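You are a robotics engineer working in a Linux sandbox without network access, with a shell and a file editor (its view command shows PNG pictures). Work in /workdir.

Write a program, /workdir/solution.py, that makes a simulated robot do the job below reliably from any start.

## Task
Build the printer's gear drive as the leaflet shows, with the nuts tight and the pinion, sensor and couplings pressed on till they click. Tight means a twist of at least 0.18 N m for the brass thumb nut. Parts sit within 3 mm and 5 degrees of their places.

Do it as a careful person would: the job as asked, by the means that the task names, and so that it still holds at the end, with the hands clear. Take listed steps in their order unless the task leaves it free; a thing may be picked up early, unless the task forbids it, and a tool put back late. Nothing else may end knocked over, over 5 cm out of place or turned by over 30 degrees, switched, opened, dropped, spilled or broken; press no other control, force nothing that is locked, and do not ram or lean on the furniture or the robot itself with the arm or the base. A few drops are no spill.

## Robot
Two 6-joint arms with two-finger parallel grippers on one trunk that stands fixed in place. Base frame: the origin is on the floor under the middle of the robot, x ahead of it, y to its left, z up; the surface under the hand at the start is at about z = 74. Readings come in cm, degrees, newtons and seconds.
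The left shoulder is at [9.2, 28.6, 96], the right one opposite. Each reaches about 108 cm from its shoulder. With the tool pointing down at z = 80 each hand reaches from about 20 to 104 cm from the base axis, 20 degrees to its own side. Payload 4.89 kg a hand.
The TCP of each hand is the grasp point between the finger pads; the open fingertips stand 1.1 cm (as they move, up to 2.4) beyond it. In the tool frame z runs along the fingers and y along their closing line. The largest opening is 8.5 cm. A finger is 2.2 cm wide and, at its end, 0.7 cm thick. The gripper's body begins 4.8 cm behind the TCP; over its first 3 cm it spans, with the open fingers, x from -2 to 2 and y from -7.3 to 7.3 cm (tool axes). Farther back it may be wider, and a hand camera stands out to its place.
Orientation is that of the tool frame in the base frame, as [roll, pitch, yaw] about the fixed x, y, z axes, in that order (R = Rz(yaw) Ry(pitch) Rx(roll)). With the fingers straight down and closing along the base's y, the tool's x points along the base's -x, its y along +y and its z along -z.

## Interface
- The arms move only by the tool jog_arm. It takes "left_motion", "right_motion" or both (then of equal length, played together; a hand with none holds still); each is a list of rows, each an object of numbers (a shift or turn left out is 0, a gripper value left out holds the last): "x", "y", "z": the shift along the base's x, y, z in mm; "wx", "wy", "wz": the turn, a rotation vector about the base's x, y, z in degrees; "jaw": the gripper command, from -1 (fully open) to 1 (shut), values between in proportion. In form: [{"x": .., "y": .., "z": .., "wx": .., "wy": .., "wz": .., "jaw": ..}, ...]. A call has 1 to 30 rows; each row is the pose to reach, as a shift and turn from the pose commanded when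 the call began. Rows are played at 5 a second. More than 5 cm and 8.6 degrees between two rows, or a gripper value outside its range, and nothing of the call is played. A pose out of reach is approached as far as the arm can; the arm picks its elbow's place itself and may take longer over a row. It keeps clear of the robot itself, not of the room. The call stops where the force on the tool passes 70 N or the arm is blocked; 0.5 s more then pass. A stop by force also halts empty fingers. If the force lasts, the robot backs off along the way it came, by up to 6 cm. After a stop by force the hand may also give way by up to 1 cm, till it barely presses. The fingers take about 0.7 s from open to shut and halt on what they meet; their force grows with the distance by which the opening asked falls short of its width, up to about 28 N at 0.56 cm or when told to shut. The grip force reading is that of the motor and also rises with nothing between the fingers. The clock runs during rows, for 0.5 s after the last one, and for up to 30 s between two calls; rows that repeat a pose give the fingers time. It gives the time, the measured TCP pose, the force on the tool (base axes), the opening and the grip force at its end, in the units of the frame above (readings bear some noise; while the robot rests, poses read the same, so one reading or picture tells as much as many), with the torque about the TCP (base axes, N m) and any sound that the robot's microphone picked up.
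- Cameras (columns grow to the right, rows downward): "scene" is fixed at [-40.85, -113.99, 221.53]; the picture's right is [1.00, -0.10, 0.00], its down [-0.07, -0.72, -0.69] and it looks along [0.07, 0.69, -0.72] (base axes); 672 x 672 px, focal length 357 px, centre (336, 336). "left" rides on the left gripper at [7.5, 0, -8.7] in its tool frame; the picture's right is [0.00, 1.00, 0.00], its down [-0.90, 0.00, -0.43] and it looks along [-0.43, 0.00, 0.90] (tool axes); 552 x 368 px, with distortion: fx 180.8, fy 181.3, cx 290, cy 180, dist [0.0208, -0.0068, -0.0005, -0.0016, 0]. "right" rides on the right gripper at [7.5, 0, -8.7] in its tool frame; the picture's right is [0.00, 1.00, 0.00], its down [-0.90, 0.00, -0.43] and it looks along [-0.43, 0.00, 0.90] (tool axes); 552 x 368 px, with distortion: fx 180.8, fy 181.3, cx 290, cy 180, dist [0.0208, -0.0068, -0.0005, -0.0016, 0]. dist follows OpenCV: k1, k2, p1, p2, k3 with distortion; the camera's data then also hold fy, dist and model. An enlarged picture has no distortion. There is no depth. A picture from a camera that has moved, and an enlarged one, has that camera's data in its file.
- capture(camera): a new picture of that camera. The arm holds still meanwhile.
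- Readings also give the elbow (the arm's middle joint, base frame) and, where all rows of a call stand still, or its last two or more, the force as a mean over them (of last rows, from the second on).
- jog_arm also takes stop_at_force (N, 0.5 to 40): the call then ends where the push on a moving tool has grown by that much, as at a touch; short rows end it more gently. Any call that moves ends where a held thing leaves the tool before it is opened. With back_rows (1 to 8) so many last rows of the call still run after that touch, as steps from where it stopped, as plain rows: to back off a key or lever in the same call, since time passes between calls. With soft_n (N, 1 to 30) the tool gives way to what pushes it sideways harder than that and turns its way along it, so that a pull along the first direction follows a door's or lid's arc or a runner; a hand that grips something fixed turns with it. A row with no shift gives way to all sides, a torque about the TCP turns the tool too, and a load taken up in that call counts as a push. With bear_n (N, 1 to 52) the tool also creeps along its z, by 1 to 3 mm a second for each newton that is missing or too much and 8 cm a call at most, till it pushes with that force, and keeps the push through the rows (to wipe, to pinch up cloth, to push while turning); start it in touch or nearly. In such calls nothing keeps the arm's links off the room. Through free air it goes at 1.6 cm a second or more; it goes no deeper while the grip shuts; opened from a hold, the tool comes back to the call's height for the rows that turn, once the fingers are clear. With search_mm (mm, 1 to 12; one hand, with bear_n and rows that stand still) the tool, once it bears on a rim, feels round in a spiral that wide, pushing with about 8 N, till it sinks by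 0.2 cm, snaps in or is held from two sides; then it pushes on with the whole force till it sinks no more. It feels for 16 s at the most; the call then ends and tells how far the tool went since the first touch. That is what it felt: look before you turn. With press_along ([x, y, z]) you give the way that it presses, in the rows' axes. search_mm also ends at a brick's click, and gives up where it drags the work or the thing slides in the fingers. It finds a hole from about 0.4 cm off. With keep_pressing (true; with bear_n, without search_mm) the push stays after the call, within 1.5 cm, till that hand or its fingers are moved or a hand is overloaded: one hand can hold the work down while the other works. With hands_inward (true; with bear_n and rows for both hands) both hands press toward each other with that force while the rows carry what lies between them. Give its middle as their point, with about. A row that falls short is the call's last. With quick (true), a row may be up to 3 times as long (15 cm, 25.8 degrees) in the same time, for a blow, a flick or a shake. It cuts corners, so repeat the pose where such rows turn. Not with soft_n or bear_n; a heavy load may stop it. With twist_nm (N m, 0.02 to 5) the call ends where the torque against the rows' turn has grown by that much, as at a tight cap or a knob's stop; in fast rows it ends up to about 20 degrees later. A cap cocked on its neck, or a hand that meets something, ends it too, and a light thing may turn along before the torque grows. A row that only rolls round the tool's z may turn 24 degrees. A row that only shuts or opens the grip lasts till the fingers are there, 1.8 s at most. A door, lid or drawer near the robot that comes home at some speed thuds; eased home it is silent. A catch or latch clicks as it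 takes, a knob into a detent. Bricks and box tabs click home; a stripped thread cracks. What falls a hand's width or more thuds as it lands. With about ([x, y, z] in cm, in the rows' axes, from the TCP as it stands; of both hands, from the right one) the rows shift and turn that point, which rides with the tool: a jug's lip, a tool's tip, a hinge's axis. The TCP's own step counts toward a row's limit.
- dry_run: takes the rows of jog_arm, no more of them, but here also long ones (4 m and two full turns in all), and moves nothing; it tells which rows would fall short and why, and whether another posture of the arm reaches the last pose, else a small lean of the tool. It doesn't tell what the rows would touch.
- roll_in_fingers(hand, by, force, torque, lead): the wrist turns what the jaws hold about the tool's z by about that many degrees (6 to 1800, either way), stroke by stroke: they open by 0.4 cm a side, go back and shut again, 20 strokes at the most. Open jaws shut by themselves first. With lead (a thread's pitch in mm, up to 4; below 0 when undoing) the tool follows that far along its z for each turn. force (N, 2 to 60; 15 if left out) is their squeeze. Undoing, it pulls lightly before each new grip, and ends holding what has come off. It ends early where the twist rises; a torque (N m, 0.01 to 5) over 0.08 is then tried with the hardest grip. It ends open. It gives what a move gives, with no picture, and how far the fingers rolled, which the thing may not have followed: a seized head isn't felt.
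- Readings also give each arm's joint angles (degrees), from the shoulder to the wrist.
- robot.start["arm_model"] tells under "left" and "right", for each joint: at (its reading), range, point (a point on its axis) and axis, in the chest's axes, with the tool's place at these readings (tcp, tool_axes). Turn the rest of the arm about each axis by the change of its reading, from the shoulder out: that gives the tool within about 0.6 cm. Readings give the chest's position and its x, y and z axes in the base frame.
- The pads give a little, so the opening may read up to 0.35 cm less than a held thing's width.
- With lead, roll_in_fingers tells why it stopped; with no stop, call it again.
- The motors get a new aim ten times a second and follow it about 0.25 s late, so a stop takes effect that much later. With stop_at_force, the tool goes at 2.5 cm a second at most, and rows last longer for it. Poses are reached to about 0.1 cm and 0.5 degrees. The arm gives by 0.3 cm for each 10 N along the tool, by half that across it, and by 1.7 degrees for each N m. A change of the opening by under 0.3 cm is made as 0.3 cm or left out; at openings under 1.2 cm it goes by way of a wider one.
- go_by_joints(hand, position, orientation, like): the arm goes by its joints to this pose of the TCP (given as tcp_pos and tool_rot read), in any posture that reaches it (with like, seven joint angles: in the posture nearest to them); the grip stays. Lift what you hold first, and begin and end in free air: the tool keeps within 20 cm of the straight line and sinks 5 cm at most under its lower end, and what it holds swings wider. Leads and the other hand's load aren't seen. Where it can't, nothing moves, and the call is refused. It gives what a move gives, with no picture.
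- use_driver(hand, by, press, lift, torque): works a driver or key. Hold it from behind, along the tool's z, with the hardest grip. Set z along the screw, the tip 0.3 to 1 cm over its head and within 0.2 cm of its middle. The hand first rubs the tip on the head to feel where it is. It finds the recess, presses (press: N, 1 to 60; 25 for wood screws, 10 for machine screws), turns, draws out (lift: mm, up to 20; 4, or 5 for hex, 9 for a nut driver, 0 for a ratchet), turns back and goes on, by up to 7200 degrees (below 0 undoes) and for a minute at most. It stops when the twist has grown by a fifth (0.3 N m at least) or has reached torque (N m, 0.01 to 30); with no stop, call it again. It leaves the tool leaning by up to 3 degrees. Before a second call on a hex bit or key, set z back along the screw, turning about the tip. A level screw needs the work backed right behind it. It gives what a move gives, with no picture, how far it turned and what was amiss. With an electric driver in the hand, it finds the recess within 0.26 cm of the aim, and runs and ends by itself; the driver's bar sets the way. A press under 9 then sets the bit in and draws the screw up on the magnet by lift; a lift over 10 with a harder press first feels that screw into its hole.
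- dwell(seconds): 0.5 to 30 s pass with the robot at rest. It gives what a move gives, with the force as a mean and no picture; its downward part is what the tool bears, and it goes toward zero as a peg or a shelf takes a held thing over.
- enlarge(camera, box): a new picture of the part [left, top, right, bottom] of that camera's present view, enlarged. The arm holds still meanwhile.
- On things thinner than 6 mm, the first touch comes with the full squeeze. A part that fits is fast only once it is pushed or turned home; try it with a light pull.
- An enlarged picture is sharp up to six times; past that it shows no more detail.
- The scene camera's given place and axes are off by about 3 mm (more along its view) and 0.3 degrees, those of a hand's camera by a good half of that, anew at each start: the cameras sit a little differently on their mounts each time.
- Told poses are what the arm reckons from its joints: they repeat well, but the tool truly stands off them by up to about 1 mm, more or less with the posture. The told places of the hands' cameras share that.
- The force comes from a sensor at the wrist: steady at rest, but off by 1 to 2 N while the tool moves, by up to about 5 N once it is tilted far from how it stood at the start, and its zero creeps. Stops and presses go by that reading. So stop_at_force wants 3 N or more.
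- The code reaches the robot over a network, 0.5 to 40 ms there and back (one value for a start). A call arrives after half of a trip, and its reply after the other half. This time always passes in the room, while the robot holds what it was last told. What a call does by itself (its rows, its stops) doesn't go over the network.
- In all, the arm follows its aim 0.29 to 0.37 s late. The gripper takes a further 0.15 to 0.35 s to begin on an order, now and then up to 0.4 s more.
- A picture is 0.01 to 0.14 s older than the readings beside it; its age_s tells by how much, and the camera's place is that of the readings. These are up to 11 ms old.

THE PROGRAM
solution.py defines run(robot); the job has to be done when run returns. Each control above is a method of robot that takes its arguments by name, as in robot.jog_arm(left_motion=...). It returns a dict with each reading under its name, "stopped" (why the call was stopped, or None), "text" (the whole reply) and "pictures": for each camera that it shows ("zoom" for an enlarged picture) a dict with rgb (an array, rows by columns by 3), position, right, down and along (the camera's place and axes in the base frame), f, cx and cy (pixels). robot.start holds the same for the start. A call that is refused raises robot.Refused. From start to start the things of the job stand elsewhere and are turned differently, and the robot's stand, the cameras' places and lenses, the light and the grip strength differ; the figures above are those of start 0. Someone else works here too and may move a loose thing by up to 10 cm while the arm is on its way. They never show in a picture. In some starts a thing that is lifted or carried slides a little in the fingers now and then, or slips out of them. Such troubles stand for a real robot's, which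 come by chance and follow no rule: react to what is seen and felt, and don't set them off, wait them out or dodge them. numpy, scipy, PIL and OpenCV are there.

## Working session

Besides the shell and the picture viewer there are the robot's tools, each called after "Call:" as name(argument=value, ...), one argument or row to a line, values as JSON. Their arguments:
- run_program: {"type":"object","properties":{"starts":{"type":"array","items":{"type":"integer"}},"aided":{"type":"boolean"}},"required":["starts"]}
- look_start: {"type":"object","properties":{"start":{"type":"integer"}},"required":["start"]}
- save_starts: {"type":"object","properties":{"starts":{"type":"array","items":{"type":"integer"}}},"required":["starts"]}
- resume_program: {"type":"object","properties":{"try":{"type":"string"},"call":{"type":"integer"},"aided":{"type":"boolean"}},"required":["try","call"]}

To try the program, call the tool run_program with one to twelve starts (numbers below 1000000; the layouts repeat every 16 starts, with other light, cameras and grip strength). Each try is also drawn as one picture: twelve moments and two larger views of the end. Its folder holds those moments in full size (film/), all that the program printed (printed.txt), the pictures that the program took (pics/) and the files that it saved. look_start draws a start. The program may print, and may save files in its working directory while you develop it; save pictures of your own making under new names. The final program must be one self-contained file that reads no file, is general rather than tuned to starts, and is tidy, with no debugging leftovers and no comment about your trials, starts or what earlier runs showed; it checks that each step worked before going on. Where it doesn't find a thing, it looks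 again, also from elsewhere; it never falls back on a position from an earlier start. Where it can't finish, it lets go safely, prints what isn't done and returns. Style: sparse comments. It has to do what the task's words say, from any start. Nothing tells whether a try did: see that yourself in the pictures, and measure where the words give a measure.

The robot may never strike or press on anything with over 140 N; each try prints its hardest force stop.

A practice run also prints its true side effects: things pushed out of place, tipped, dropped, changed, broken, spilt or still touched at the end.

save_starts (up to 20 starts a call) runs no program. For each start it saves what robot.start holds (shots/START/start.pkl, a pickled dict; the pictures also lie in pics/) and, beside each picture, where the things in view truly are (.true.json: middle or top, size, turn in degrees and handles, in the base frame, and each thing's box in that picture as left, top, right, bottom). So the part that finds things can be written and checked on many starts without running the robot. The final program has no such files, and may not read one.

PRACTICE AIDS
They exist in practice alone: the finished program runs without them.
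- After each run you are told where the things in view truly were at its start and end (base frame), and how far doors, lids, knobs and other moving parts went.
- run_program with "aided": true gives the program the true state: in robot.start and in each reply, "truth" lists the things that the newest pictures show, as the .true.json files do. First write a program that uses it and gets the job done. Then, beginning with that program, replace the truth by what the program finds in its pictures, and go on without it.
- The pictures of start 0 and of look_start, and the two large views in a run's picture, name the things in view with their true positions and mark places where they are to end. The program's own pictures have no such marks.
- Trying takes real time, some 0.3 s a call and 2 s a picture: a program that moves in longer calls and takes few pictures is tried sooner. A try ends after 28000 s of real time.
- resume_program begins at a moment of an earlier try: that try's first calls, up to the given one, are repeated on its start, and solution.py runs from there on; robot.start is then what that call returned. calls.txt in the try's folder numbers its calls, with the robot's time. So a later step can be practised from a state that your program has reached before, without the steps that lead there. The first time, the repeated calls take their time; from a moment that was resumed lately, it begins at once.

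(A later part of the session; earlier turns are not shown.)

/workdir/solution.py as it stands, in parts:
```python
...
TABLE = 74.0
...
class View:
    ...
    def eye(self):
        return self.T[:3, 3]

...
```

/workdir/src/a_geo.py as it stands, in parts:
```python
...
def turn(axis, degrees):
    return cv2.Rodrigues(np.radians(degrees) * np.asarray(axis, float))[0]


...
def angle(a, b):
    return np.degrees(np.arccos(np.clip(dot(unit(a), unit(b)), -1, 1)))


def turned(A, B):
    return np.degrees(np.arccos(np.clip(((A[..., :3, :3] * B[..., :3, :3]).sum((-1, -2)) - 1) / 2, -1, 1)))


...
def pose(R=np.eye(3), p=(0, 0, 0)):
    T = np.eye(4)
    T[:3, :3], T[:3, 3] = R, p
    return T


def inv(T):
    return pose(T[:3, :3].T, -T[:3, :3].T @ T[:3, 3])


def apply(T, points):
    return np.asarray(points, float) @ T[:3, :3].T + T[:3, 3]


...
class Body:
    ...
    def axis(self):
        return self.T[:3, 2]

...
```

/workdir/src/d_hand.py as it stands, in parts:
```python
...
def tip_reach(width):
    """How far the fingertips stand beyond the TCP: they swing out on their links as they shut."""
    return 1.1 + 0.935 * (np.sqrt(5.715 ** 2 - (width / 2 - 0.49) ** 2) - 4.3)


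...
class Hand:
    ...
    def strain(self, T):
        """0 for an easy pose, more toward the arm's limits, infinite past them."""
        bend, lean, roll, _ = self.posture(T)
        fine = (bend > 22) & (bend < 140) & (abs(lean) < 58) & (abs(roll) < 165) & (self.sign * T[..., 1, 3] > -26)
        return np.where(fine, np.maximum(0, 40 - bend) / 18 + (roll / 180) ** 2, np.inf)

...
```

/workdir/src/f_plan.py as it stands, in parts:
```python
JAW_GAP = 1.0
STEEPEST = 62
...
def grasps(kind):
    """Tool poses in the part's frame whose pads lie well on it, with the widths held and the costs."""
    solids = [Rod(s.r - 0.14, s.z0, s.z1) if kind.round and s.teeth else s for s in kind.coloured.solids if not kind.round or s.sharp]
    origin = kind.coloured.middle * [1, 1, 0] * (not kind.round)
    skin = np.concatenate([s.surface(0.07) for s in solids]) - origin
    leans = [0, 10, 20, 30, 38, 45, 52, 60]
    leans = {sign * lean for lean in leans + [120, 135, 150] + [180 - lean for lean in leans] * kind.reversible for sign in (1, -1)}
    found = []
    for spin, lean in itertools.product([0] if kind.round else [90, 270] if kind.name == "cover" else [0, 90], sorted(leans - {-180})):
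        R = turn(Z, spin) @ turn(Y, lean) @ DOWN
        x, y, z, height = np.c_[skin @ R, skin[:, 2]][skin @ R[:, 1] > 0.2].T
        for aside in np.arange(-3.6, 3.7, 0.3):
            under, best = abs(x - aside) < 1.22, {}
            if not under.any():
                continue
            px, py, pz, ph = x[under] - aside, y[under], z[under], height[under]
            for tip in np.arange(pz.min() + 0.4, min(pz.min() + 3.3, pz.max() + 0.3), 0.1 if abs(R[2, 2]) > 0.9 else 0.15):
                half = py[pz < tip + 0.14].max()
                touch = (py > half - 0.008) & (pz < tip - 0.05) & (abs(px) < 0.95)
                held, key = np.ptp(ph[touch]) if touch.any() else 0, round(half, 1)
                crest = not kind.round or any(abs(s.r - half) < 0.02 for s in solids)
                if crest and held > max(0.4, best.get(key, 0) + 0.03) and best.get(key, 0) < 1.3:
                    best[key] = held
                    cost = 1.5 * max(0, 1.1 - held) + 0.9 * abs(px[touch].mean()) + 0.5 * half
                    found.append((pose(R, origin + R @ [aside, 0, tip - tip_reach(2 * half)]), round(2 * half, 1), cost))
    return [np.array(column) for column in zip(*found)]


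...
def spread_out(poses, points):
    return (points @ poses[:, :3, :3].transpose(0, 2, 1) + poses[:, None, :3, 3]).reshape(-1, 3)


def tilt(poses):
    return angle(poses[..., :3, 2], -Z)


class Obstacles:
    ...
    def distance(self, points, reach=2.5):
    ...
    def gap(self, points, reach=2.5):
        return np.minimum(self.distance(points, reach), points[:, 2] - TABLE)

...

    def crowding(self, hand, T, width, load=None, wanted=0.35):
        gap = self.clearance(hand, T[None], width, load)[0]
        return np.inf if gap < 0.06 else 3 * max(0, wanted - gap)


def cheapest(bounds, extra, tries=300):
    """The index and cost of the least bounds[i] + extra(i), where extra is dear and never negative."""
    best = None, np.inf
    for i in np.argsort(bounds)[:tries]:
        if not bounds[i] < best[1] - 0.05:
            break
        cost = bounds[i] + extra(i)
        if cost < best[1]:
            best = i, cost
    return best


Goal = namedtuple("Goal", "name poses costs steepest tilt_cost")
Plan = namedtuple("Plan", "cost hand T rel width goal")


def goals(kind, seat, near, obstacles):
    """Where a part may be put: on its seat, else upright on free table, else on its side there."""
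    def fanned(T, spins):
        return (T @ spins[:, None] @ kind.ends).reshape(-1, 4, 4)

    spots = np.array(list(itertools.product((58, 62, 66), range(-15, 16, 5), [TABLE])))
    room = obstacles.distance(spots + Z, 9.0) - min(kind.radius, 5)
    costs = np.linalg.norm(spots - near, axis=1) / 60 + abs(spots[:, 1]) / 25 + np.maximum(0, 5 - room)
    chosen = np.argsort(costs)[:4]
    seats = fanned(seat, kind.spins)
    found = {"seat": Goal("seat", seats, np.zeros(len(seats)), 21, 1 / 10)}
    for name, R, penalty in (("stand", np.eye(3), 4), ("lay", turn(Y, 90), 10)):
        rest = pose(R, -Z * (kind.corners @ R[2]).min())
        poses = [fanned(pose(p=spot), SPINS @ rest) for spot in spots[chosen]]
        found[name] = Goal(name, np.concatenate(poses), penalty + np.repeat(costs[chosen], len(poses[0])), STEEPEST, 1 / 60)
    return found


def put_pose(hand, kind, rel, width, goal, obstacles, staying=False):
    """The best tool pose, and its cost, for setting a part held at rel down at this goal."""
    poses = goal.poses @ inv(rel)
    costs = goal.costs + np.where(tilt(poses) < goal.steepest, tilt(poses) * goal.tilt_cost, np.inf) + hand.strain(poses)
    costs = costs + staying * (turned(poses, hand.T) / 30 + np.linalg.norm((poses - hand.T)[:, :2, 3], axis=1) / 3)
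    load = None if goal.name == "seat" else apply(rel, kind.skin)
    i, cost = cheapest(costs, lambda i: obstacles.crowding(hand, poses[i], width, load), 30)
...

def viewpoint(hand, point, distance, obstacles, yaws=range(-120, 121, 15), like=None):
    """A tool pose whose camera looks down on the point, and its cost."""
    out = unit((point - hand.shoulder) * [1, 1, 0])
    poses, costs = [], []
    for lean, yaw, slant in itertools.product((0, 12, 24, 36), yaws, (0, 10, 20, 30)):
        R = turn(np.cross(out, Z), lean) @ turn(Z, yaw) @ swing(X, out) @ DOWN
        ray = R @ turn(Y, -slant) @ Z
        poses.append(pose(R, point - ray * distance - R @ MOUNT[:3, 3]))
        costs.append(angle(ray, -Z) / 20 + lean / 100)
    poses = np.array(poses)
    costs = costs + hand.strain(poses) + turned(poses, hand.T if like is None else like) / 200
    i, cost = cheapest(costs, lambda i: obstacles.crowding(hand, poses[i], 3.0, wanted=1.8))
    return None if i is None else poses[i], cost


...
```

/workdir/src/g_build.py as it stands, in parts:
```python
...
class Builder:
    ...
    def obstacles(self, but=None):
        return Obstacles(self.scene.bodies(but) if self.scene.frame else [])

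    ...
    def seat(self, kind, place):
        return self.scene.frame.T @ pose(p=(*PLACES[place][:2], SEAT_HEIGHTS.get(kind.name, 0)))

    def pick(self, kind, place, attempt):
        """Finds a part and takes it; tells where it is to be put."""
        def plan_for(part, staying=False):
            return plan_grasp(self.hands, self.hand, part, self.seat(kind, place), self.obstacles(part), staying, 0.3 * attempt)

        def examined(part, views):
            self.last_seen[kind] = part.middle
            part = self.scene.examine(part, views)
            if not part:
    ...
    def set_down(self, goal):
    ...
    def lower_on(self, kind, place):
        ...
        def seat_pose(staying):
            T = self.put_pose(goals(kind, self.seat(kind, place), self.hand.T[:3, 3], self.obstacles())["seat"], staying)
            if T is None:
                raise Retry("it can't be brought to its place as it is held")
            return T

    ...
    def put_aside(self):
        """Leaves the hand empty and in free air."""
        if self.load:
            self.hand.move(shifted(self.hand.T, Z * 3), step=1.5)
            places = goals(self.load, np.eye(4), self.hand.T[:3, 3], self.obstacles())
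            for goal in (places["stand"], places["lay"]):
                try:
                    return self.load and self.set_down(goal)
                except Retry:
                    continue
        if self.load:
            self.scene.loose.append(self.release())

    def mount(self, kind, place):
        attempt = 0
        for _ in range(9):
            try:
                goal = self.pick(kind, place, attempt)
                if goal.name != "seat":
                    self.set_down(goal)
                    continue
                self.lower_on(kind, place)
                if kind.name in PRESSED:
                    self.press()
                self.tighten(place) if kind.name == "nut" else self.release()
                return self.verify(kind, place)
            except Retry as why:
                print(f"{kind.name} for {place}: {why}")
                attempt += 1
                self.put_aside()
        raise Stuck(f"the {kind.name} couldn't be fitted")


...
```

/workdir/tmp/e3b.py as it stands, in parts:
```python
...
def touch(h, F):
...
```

```bash
cd /workdir; python3 - <<'E'
s=open('src/f_plan.py').read()
a=s.index('def cheapest(');b=s.index('def viewpoint(')
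s=s[:a]+'''def cheapest(bounds, extra, tries=300):
    """The index and cost of the least bounds[i] + extra(i), where extra is dear and never negative."""
    best = None, np.inf
    for i in np.argsort(bounds):
        if not bounds[i] < best[1] - 0.05 or tries < 0:
            break
        more = extra(i)
        if more is not None:
            best, tries = min(best, (i, bounds[i] + more), key=lambda option: option[1]), tries - 1
    return best


Goal = namedtuple("Goal", "name poses costs")
Plan = namedtuple("Plan", "cost hand T rel width goal")


def seat_goal(kind, seat):
    poses = (seat @ kind.spins[:, None] @ kind.ends).reshape(-1, 4, 4)
    return Goal("seat", poses, np.zeros(len(poses)))


def table_goal(name, part, obstacles, penalty=0.0):
    """Poses on free table in front of the robot, to "stand" a part in or to "lay" it in."""
    kind, lean = part.shape, angle(part.axis, Z)
    spots = np.array(list(itertools.product((58, 62, 66), range(-15, 16, 5), [TABLE])))
    room = obstacles.distance(spots + Z, 10.0) - min(kind.radius, 5)
    costs = np.linalg.norm(spots - part.middle, axis=1) / 80 + abs(spots[:, 1]) / 25 + np.maximum(0, 6 - room) / 2
    chosen = np.argsort(costs)[:4]
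    R = np.eye(3) if name == "stand" else turn(Y, lean if kind.round and 40 < lean < 105 else 90)
    rests = (SPINS[:, None] @ pose(R, -Z * (kind.corners @ R[2]).min()) @ kind.ends).reshape(-1, 4, 4)
    poses = np.concatenate([pose(p=spot) @ rests for spot in spots[chosen]])
    return Goal(name, poses, penalty + np.repeat(costs[chosen], len(rests)) + (1 + poses[:, 0, 2]) * (name == "lay") / 2)


def slope_cost(slopes, goal):
    return np.where(slopes < 21, (slopes / 10) ** 2, np.inf) if goal.name == "seat" else np.where(slopes < STEEPEST, slopes / 60, np.inf)


def put_pose(hand, kind, rel, width, goal, obstacles, staying=False):
    """The best tool pose, and its cost, for setting a part held at rel down at this goal."""
    poses = goal.poses @ inv(rel)
    costs = goal.costs + slope_cost(tilt(poses), goal) + hand.strain(poses)
    costs = costs + staying * (turned(poses, hand.T) / 30 + np.linalg.norm((poses - hand.T)[:, :2, 3], axis=1) / 3)
    load = None if goal.name == "seat" else apply(rel, kind.skin)
    i, cost = cheapest(costs, lambda i: obstacles.crowding(hand, poses[i], width, load, 0.25), 24)
    return None if i is None else poses[i], cost


def plan_grasp(hands, active, part, goals, obstacles, staying=False, jitter=0.0):
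    """The best way to take a part so that it can be put at one of the goals."""
    kind = part.kind
    holds, widths, costs = grasps(kind)
    poses = ((part.T @ kind.spins)[:, None] @ holds).reshape(-1, 4, 4)
    which = np.tile(np.arange(len(holds)), len(kind.spins))
    poses, which = poses[tilt(poses) < STEEPEST], which[tilt(poses) < STEEPEST]
    half = widths[which] / 2
    tips = np.stack([np.stack([np.full_like(half, x), side * (half + out), tip_reach(2 * half)], -1)
                     for x in (-1.1, 1.1) for side in (-1, 1) for out in (0, JAW_GAP / 2 + 0.7)], 1)
    room = obstacles.gap(spread_out(poses, tips), 0.5).reshape(-1, 8).min(1)
    poses, which, room = poses[room > 0.06], which[room > 0.06], room[room > 0.06]
    tight = 3 * np.maximum(0, 0.3 - room)
    base = costs[which] + tilt(poses) / 60 + tight + jitter * np.random.random(len(poses))
    best = Plan(np.inf, *[None] * 5)
    for goal, hand in itertools.product(goals, hands):
        least = np.min([slope_cost(tilt(T @ holds), goal) for T in goal.poses[:len(kind.ends)]], axis=0) + goal.costs.min()

        @functools.cache
        def onward(b):
            return put_pose(hand, kind, inv(holds[b]), widths[b], goal, obstacles)[1] - least[b]

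        def extra(i):
            if bounds[i] + onward(which[i]) < best.cost:
                return onward(which[i]) + obstacles.crowding(hand, poses[i], widths[which[i]]) - tight[i]

        bounds = base + least[which] + hand.strain(poses) + (0.5 + staying) * (hand is not active)
        bounds += (hand is active) * turned(poses, hand.T) / (40 if staying else 400)
        i, cost = cheapest(np.where(bounds < best.cost, bounds, np.inf), extra, 600)
        if cost < best.cost:
            best = Plan(cost, hand, poses[i], inv(holds[which[i]]), widths[which[i]], goal)
    return best if best.hand else None


'''+s[b:]
s=s.replace("wanted=0.35):","wanted=0.3):")
s=s.replace('''    leans = [0, 10, 20, 30, 38, 45, 52, 60]
    leans = {sign * lean for lean in leans + [120, 135, 150] + [180 - lean for lean in leans] * kind.reversible for sign in (1, -1)}''','''    leans = [0, 7, 13, 20, 30, 38, 45, 52, 60] + [75, 90, 105, 120, 135, 150] * (kind.name != "cover")
    leans = {sign * lean for lean in leans + [180 - lean for lean in leans] * kind.reversible for sign in (1, -1)}''')
s=s.replace('''                held, key = np.ptp(ph[touch]) if touch.any() else 0, round(half, 1)''','''                held, key = np.ptp(ph[touch]) if touch.any() else 0, round(half, 1)''')
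s=s.replace("touch = (py > half - 0.008) & (pz < tip - 0.05)","touch = (py > half - 0.008) & (pz < tip - 0.05 - 0.15 * abs(R[2, 0]))")
open('src/f_plan.py','w').write(s)

s=open('src/g_build.py').read()
s=s.replace('''            return plan_grasp(self.hands, self.hand, part, self.seat(kind, place), self.obstacles(part), staying, 0.3 * attempt)
''','''            obstacles = self.obstacles(part)
            goals = [seat_goal(kind, self.seat(kind, place)), table_goal("stand", part, obstacles, 4 + 3 * done.count("stand"))]
            if part.axis[2] < 0.8:
                goals.append(table_goal("lay", part, obstacles, 7.7 + 4 * done.count("lay")))
            return plan_grasp(self.hands, self.hand, part, goals, obstacles, staying, 0.3 * attempt)
''')
s=s.replace("def pick(self, kind, place, attempt):","def pick(self, kind, place, attempt, done):")
s=s.replace('''goals(kind, self.seat(kind, place), self.hand.T[:3, 3], self.obstacles())["seat"]''','''seat_goal(kind, self.seat(kind, place))''')
s=s.replace('''            places = goals(self.load, np.eye(4), self.hand.T[:3, 3], self.obstacles())
            for goal in (places["stand"], places["lay"]):
                try:
                    return self.load and self.set_down(goal)''','''            part = Body(self.load, self.hand.T @ self.rel)
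            for name in ("stand", "lay"):
                try:
                    return self.load and self.set_down(table_goal(name, part, self.obstacles()))''')
s=s.replace('''        attempt = 0
        for _ in range(9):
            try:
                goal = self.pick(kind, place, attempt)
                if goal.name != "seat":
                    self.set_down(goal)
''','''        attempt, done = 0, []
        for _ in range(10):
            try:
                goal = self.pick(kind, place, attempt, done)
                if goal.name != "seat":
                    self.set_down(goal)
                    done.append(goal.name)
''')
s=s.replace('''                attempt += 1
''','''                attempt, done = attempt + 1, []
''')
open('src/g_build.py','w').write(s)
E
cd tmp;  python3 fake.py 2>&1 | grep -v "can't be gripped" | uniq | cut -c1-200 | awk '!(/None/ && seen[$1 $2 $3]++)' | grep -v "sensor.*stand.*cost [78]"
```

```text
layout 0
    pinion [ 82.3 -35.3  74.8] 95 None 0.1
STUCK the pinion couldn't be fitted
  rows time 436 cpu 17
layout 1
    pinion [ 76.2 -42.8  75.4] 89 ('right', 'lay', 'cost 9.95 w 1.2 tilt 8 lean 90 tip [0.15 0.   2.1 ] gap 0.38') 0.3
    pinion [65.2  0.8 74.7] 89 ('right', 'stand', 'cost 7.51 w 1.2 tilt 51 lean 38 tip [-0.43  0.    1.03] gap 0.31') 0.1
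    step [92.6 13.8 75.9] 0 ('left', 'seat', 'cost 3.01 w 1.2 tilt 7 lean 7 tip [-0.25  0.    2.03] gap 1.43') 0.1
  rows time 470 cpu 16
layout 2
    sensor [ 79.9 -25.9  75.2] 90 ('right', 'lay', 'cost 10.71 w 2.6 tilt 15 lean 105 tip [-0.26  0.    0.86] gap 0.11') 1.2
    pinion [ 81.8 -44.7  75.4] 95 ('right', 'lay', 'cost 9.99 w 1.5 tilt 9 lean 90 tip [0.14 0.   0.3 ] gap 0.36') 0.3
    pinion [65.2  0.8 74.7] 95 ('right', 'stand', 'cost 7.88 w 1.2 tilt 57 lean 38 tip [-0.43  0.    1.03] gap 0.21') 0.4
    reduction [94.6 30.2 76. ] 14 ('left', 'seat', 'cost 3.82 w 1.2 tilt 2 lean 13 tip [0.1  0.   2.24] gap 2.00') 0.0
    sleeve [ 88.5 -16.2  74.8] 90 ('right', 'stand', 'cost 8.49 w 1.4 tilt 31 lean 60 tip [0.12 0.   1.45] gap 0.14') 0.5
  rows time 540 cpu 26
layout 3
    sensor [ 77.5 -44.9  74.6] 93 ('right', 'stand', 'cost 9.19 w 2.6 tilt 48 lean 45 tip [0.8  0.   1.22] gap 0.08') 0.4
    pinion [ 78.  -40.5  75.4] 95 ('right', 'stand', 'cost 8.32 w 1.2 tilt 50 lean 45 tip [0.35 0.   1.2 ] gap 0.22') 0.2
  rows time 472 cpu 18
layout 4
    pinion [ 76.1 -26.1  75.5] 91 ('right', 'stand', 'cost 8.12 w 1.2 tilt 46 lean 45 tip [0.35 0.   1.2 ] gap 0.21') 0.4
    sleeve [ 76.3 -21.4  76. ] 0 ('left', 'seat', 'cost 2.64 w 1.4 tilt 7 lean 7 tip [-0.5   0.    1.61] gap 0.41') 0.1
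    sleeve [ 77.7 -41.6  74.7] 95 ('right', 'stand', 'cost 8.24 w 1.4 tilt 55 lean 150 tip [0.56 0.   1.44] gap 0.19') 0.0
    coupling [ 68.  -34.8  74.8] 0 ('right', 'seat', 'cost 4.03 w 1.8 tilt 13 lean 13 tip [0.14 0.   0.71] gap 0.34') 0.4
  rows time 493 cpu 16
layout 5
    pinion [ 82.4 -45.7  74.9] 92 ('right', 'stand', 'cost 8.36 w 1.2 tilt 47 lean 45 tip [-0.35  0.    1.2 ] gap 0.21') 0.0
    sleeve [ 81.3 -15.   74.7] 85 ('right', 'lay', 'cost 9.47 w 1.4 tilt 8 lean 90 tip [0.18 0.   1.2 ] gap 0.22') 1.5
    sleeve [ 78.  -46.9  74.8] 90 ('right', 'stand', 'cost 8.52 w 1.4 tilt 60 lean 150 tip [0.48 0.   1.57] gap 0.08') 0.0
    sleeve [67.  -1.  74.6] 95 ('right', 'stand', 'cost 10.63 w 1.4 tilt 40 lean 135 tip [0.16 0.   1.12] gap 0.12') 1.3
    coupling [ 71.8 -45.   74.9] 91 ('right', 'lay', 'cost 10.38 w 1.8 tilt 8 lean 90 tip [0.12 0.   1.5 ] gap 0.35') 0.9
    coupling [61.4  0.6 74.7] 91 ('right', 'lay', 'cost 13.15 w 1.8 tilt 1 lean 90 tip [0.12 0.   0.6 ] gap 0.61') 2.5
    coupling [61.4  0.6 74.7] 91 ('right', 'lay', 'cost 17.15 w 1.8 tilt 1 lean 90 tip [0.12 0.   0.6 ] gap 0.61') 2.5
    coupling [61.4  0.6 74.7] 91 ('right', 'lay', 'cost 21.15 w 1.8 tilt 1 lean 90 tip [0.12 0.   0.6 ] gap 0.61') 2.5
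    coupling [61.4  0.6 74.7] 91 ('right', 'lay', 'cost 25.15 w 1.8 tilt 1 lean 90 tip [0.12 0.   0.6 ] gap 0.61') 2.6
    coupling [61.4  0.6 74.7] 91 ('right', 'lay', 'cost 29.15 w 1.8 tilt 1 lean 90 tip [0.12 0.   0.6 ] gap 0.61') 2.5
    coupling [61.4  0.6 74.7] 91 ('right', 'lay', 'cost 33.15 w 1.8 tilt 1 lean 90 tip [0.12 0.   0.6 ] gap 0.61') 2.5
    coupling [61.4  0.6 74.7] 91 ('right', 'lay', 'cost 37.15 w 1.8 tilt 1 lean 90 tip [0.12 0.   0.6 ] gap 0.61') 2.5
    coupling [61.4  0.6 74.7] 91 ('right', 'lay', 'cost 41.15 w 1.8 tilt 1 lean 90 tip [0.12 0.   0.6 ] gap 0.61') 2.6
    coupling [61.4  0.6 74.7] 91 ('right', 'lay', 'cost 45.15 w 1.8 tilt 1 lean 90 tip [0.12 0.   0.6 ] gap 0.61') 2.6
STUCK the coupling couldn't be fitted
  rows time 685 cpu 99
layout 6
    pinion [ 72.7 -32.7  75.4] 95 ('right', 'stand', 'cost 8.75 w 1.2 tilt 58 lean 38 tip [-0.52  0.    1.15] gap 0.15') 0.1
    sleeve [ 83.3 -40.   75.4] 0 ('right', 'seat', 'cost 2.90 w 1.4 tilt 13 lean 13 tip [0.25 0.   1.58] gap 0.32') 0.4
    coupling [ 63.7 -30.9  74.8] 0 ('right', 'seat', 'cost 3.83 w 1.8 tilt 13 lean 13 tip [0.19 0.   0.52] gap 0.27') 0.4
  rows time 469 cpu 18
layout 7
    pinion [ 85.8 -15.9  75.4] 89 ('right', 'lay', 'cost 9.58 w 1.2 tilt 8 lean 90 tip [0.15 0.   2.1 ] gap 0.47') 0.2
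    pinion [65.2  0.8 74.7] 89 ('right', 'stand', 'cost 7.51 w 1.2 tilt 51 lean 38 tip [-0.43  0.    1.03] gap 0.32') 0.1
  rows time 503 cpu 15
layout 8
    pinion [ 73.6 -34.4  75.5] 91 ('right', 'stand', 'cost 8.28 w 1.2 tilt 46 lean 45 tip [0.35 0.   1.2 ] gap 0.19') 0.0
    step [83.9 11.8 75.9] 0 ('left', 'seat', 'cost 3.00 w 1.2 tilt 7 lean 7 tip [-0.25  0.    2.03] gap 0.90') 0.1
    clutch [67.5 26.1 75.5] 91 ('left', 'stand', 'cost 7.09 w 2.8 tilt 32 lean 60 tip [-0.34  0.    1.19] gap 0.37') 0.0
  rows time 457 cpu 15
layout 9
    pinion [ 78.7 -40.7  75.4] 94 ('right', 'stand', 'cost 8.28 w 1.2 tilt 56 lean 38 tip [-0.43  0.    1.03] gap 0.28') 0.0
    step [89.1 16.6 75.9] 0 ('left', 'seat', 'cost 3.21 w 1.2 tilt 7 lean 7 tip [-0.55  0.    2.  ] gap 0.86') 0.1
    sleeve [ 85.1 -19.7  74.7] 89 ('right', 'lay', 'cost 9.44 w 1.4 tilt 8 lean 90 tip [0.18 0.   0.9 ] gap 0.25') 0.4
    sleeve [65.   1.  74.6] 89 ('right', 'stand', 'cost 8.01 w 1.4 tilt 51 lean 38 tip [-0.34  0.    1.41] gap 0.06') 0.1
  rows time 494 cpu 19
layout 10
    pinion [ 79.2 -46.6  75.5] 92 ('right', 'stand', 'cost 9.04 w 1.2 tilt 54 lean 38 tip [-0.43  0.    1.03] gap 0.15') 0.0
    idler [99.4 28.7 75.5] 21 ('left', 'stand', 'cost 5.92 w 1.2 tilt 18 lean 38 tip [0.46 0.   1.84] gap 0.75') 0.1
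    main [86.4 23.2 75.9] 0 ('left', 'seat', 'cost 3.21 w 1.2 tilt 7 lean 7 tip [-0.55  0.    2.  ] gap 1.01') 0.1
    step [95.4 18.9 75.9] 0 ('left', 'stand', 'cost 6.26 w 1.2 tilt 13 lean 13 tip [0.1  0.   2.24] gap 1.96') 0.1
    bridge [75.9 36.  75.9] 0 ('left', 'seat', 'cost 3.77 w 1.2 tilt 7 lean 7 tip [-0.86  0.    2.06] gap 1.89') 0.1
    fuser [82.3 38.  75.6] 50 ('left', 'seat', 'cost 3.08 w 1.2 tilt 45 lean 7 tip [0.05 0.   2.07] gap 0.58') 0.1
    coupling [ 62.6 -32.6  74.8] 0 ('right', 'seat', 'cost 3.44 w 1.8 tilt 13 lean 13 tip [0.19 0.   0.52] gap 0.27') 0.3
  rows time 528 cpu 25
layout 11
    pinion [ 78.9 -32.   75.5] 103 ('right', 'lay', 'cost 9.67 w 1.5 tilt 3 lean 105 tip [0.37 0.   0.41] gap 0.68') 0.1
    pinion [65.2  0.8 74.7] 103 ('right', 'lay', 'cost 13.59 w 1.5 tilt 2 lean 105 tip [0.37 0.   0.41] gap 0.40') 0.9
    pinion [65.2  0.8 74.7] 103 ('right', 'lay', 'cost 17.59 w 1.5 tilt 2 lean 105 tip [0.37 0.   0.41] gap 0.40') 1.0
    pinion [65.2  0.8 74.7] 103 ('right', 'lay', 'cost 21.59 w 1.5 tilt 2 lean 105 tip [0.37 0.   0.41] gap 0.40') 0.9
    pinion [65.2  0.8 74.7] 103 ('right', 'lay', 'cost 25.59 w 1.5 tilt 2 lean 105 tip [0.37 0.   0.41] gap 0.40') 0.9
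    pinion [65.2  0.8 74.7] 103 ('right', 'lay', 'cost 29.59 w 1.5 tilt 2 lean 105 tip [0.37 0.   0.41] gap 0.40') 0.9
    pinion [65.2  0.8 74.7] 103 ('right', 'lay', 'cost 33.59 w 1.5 tilt 2 lean 105 tip [0.37 0.   0.41] gap 0.40') 0.9
    pinion [65.2  0.8 74.7] 103 ('right', 'lay', 'cost 37.59 w 1.5 tilt 2 lean 105 tip [0.37 0.   0.41] gap 0.40') 0.9
    pinion [65.2  0.8 74.7] 103 ('right', 'lay', 'cost 41.59 w 1.5 tilt 2 lean 105 tip [0.37 0.   0.41] gap 0.40') 0.9
    pinion [65.2  0.8 74.7] 103 ('right', 'lay', 'cost 45.59 w 1.5 tilt 2 lean 105 tip [0.37 0.   0.41] gap 0.40') 0.9
STUCK the pinion couldn't be fitted
  rows time 593 cpu 38
layout 12
    sensor [ 82.4 -40.8  75.7] 2 ('right', 'seat', 'cost 3.85 w 2.6 tilt 15 lean 13 tip [-1.1   0.    0.75] gap 0.35') 0.2
    pinion [ 83.5 -37.2  75.5] 88 ('right', 'stand', 'cost 8.19 w 1.2 tilt 44 lean 45 tip [0.35 0.   1.2 ] gap 0.24') 0.0
    idler [100.2  38.3  75.8] 14 ('left', 'stand', 'cost 5.84 w 1.2 tilt 16 lean 30 tip [0.46 0.   1.61] gap 1.11') 0.1
    drum [78.  19.4 75.9] 0 ('right', 'seat', 'cost 2.67 w 1.2 tilt 13 lean 13 tip [0.01 0.   1.29] gap 0.80') 0.3
    step [93.  34.4 75.9] 0 ('left', 'seat', 'cost 4.00 w 1.2 tilt 13 lean 13 tip [0.1  0.   2.24] gap 1.94') 0.1
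    sleeve [ 79.  -32.2  76. ] 0 ('right', 'seat', 'cost 3.40 w 1.4 tilt 13 lean 13 tip [0.25 0.   1.58] gap 1.30') 0.6
    sleeve [ 89.9 -15.   74.7] 92 ('right', 'lay', 'cost 9.48 w 1.4 tilt 8 lean 90 tip [0.18 0.   1.8 ] gap 0.26') 0.7
    sleeve [65.   1.  74.6] 92 ('right', 'stand', 'cost 7.68 w 1.4 tilt 58 lean 150 tip [0.48 0.   1.57] gap 0.14') 0.5
    nut [ 82.3 -17.9  75.4] 0 ('right', 'seat', 'cost 3.89 w 2.6 tilt 13 lean 13 tip [0.17 0.   0.6 ] gap 0.32') 1.4
    coupling [ 68.  -39.6  74.8] 0 ('right', 'stand', 'cost 5.16 w 1.8 tilt 0 lean 0 tip [0.  0.  0.3] gap 0.30') 0.2
    coupling [ 63.1 -29.6  74.8] 0 ('right', 'seat', 'cost 5.15 w 1.8 tilt 13 lean 13 tip [-0.46  0.    0.67] gap 0.43') 0.2
  rows time 526 cpu 29
layout 13
    pinion [ 83.2 -45.8  74.8] 91 ('right', 'stand', 'cost 9.34 w 1.2 tilt 47 lean 45 tip [-0.35  0.    1.2 ] gap 0.19') 0.1
  rows time 466 cpu 19
layout 14
    pinion [ 77.3 -45.5  75.5] 101 None 0.3
STUCK the pinion couldn't be fitted
    step [88.5  9.9 75.9] 0 ('left', 'seat', 'cost 3.23 w 1.2 tilt 7 lean 7 tip [-0.55  0.    2.  ] gap 0.88') 0.1
    fuser [99.   7.7 75.6] 58 ('left', 'lay', 'cost 11.07 w 2.9 tilt 26 lean 75 tip [0.3  0.   1.47] gap 0.36') 0.2
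  rows time 452 cpu 22
layout 15
    pinion [ 72.6 -43.5  75.5] 91 ('right', 'stand', 'cost 8.10 w 1.2 tilt 46 lean 45 tip [0.35 0.   1.2 ] gap 0.28') 0.0
    idler [94.5 39.6 75.8] 18 ('left', 'seat', 'cost 3.18 w 1.2 tilt 5 lean 13 tip [0.01 0.   1.29] gap 1.31') 0.1
    reduction [94.3 27.8 75.9] 16 ('left', 'seat', 'cost 4.30 w 1.2 tilt 3 lean 13 tip [-0.19  0.    2.17] gap 2.00') 0.0
    sleeve [ 85.1 -16.4  75.4] 0 ('right', 'seat', 'cost 1.48 w 1.4 tilt 7 lean 7 tip [0.11 0.   1.59] gap 0.65') 1.7
  rows time 459 cpu 23
```

```bash
cd /workdir; wc -l src/* tmp/*.py; cat build.sh
```

```text
   206 src/a_geo.py
   103 src/b_parts.py
   169 src/c_see.py
   121 src/d_hand.py
   240 src/e_scene.py
   199 src/f_plan.py
   333 src/g_build.py
    31 tmp/ba.py
    23 tmp/base.py
    28 tmp/c1.py
    16 tmp/c2.py
    37 tmp/col.py
    52 tmp/debug.py
    25 tmp/dev.py
    27 tmp/e1.py
    93 tmp/e2.py
    45 tmp/e2b.py
   113 tmp/e3.py
    68 tmp/e3b.py
    53 tmp/e4.py
    45 tmp/ecommon.py
    51 tmp/fake.py
    29 tmp/mkscenes.py
     6 tmp/mont.py
   109 tmp/old_hand.py
    17 tmp/sv.py
    20 tmp/sv2.py
    14 tmp/t1.py
    43 tmp/t2.py
    17 tmp/t3.py
    10 tmp/t4.py
     4 tmp/t5.py
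  2347 total
#!/bin/bash
# ./build.sh -> final; ./build.sh tmp/debug.py [more.py] -> with hooks
cd /workdir; cat src/[a-y]_*.py "$@" > solution.py; python3 -m py_compile solution.py && wc -l solution.py
```

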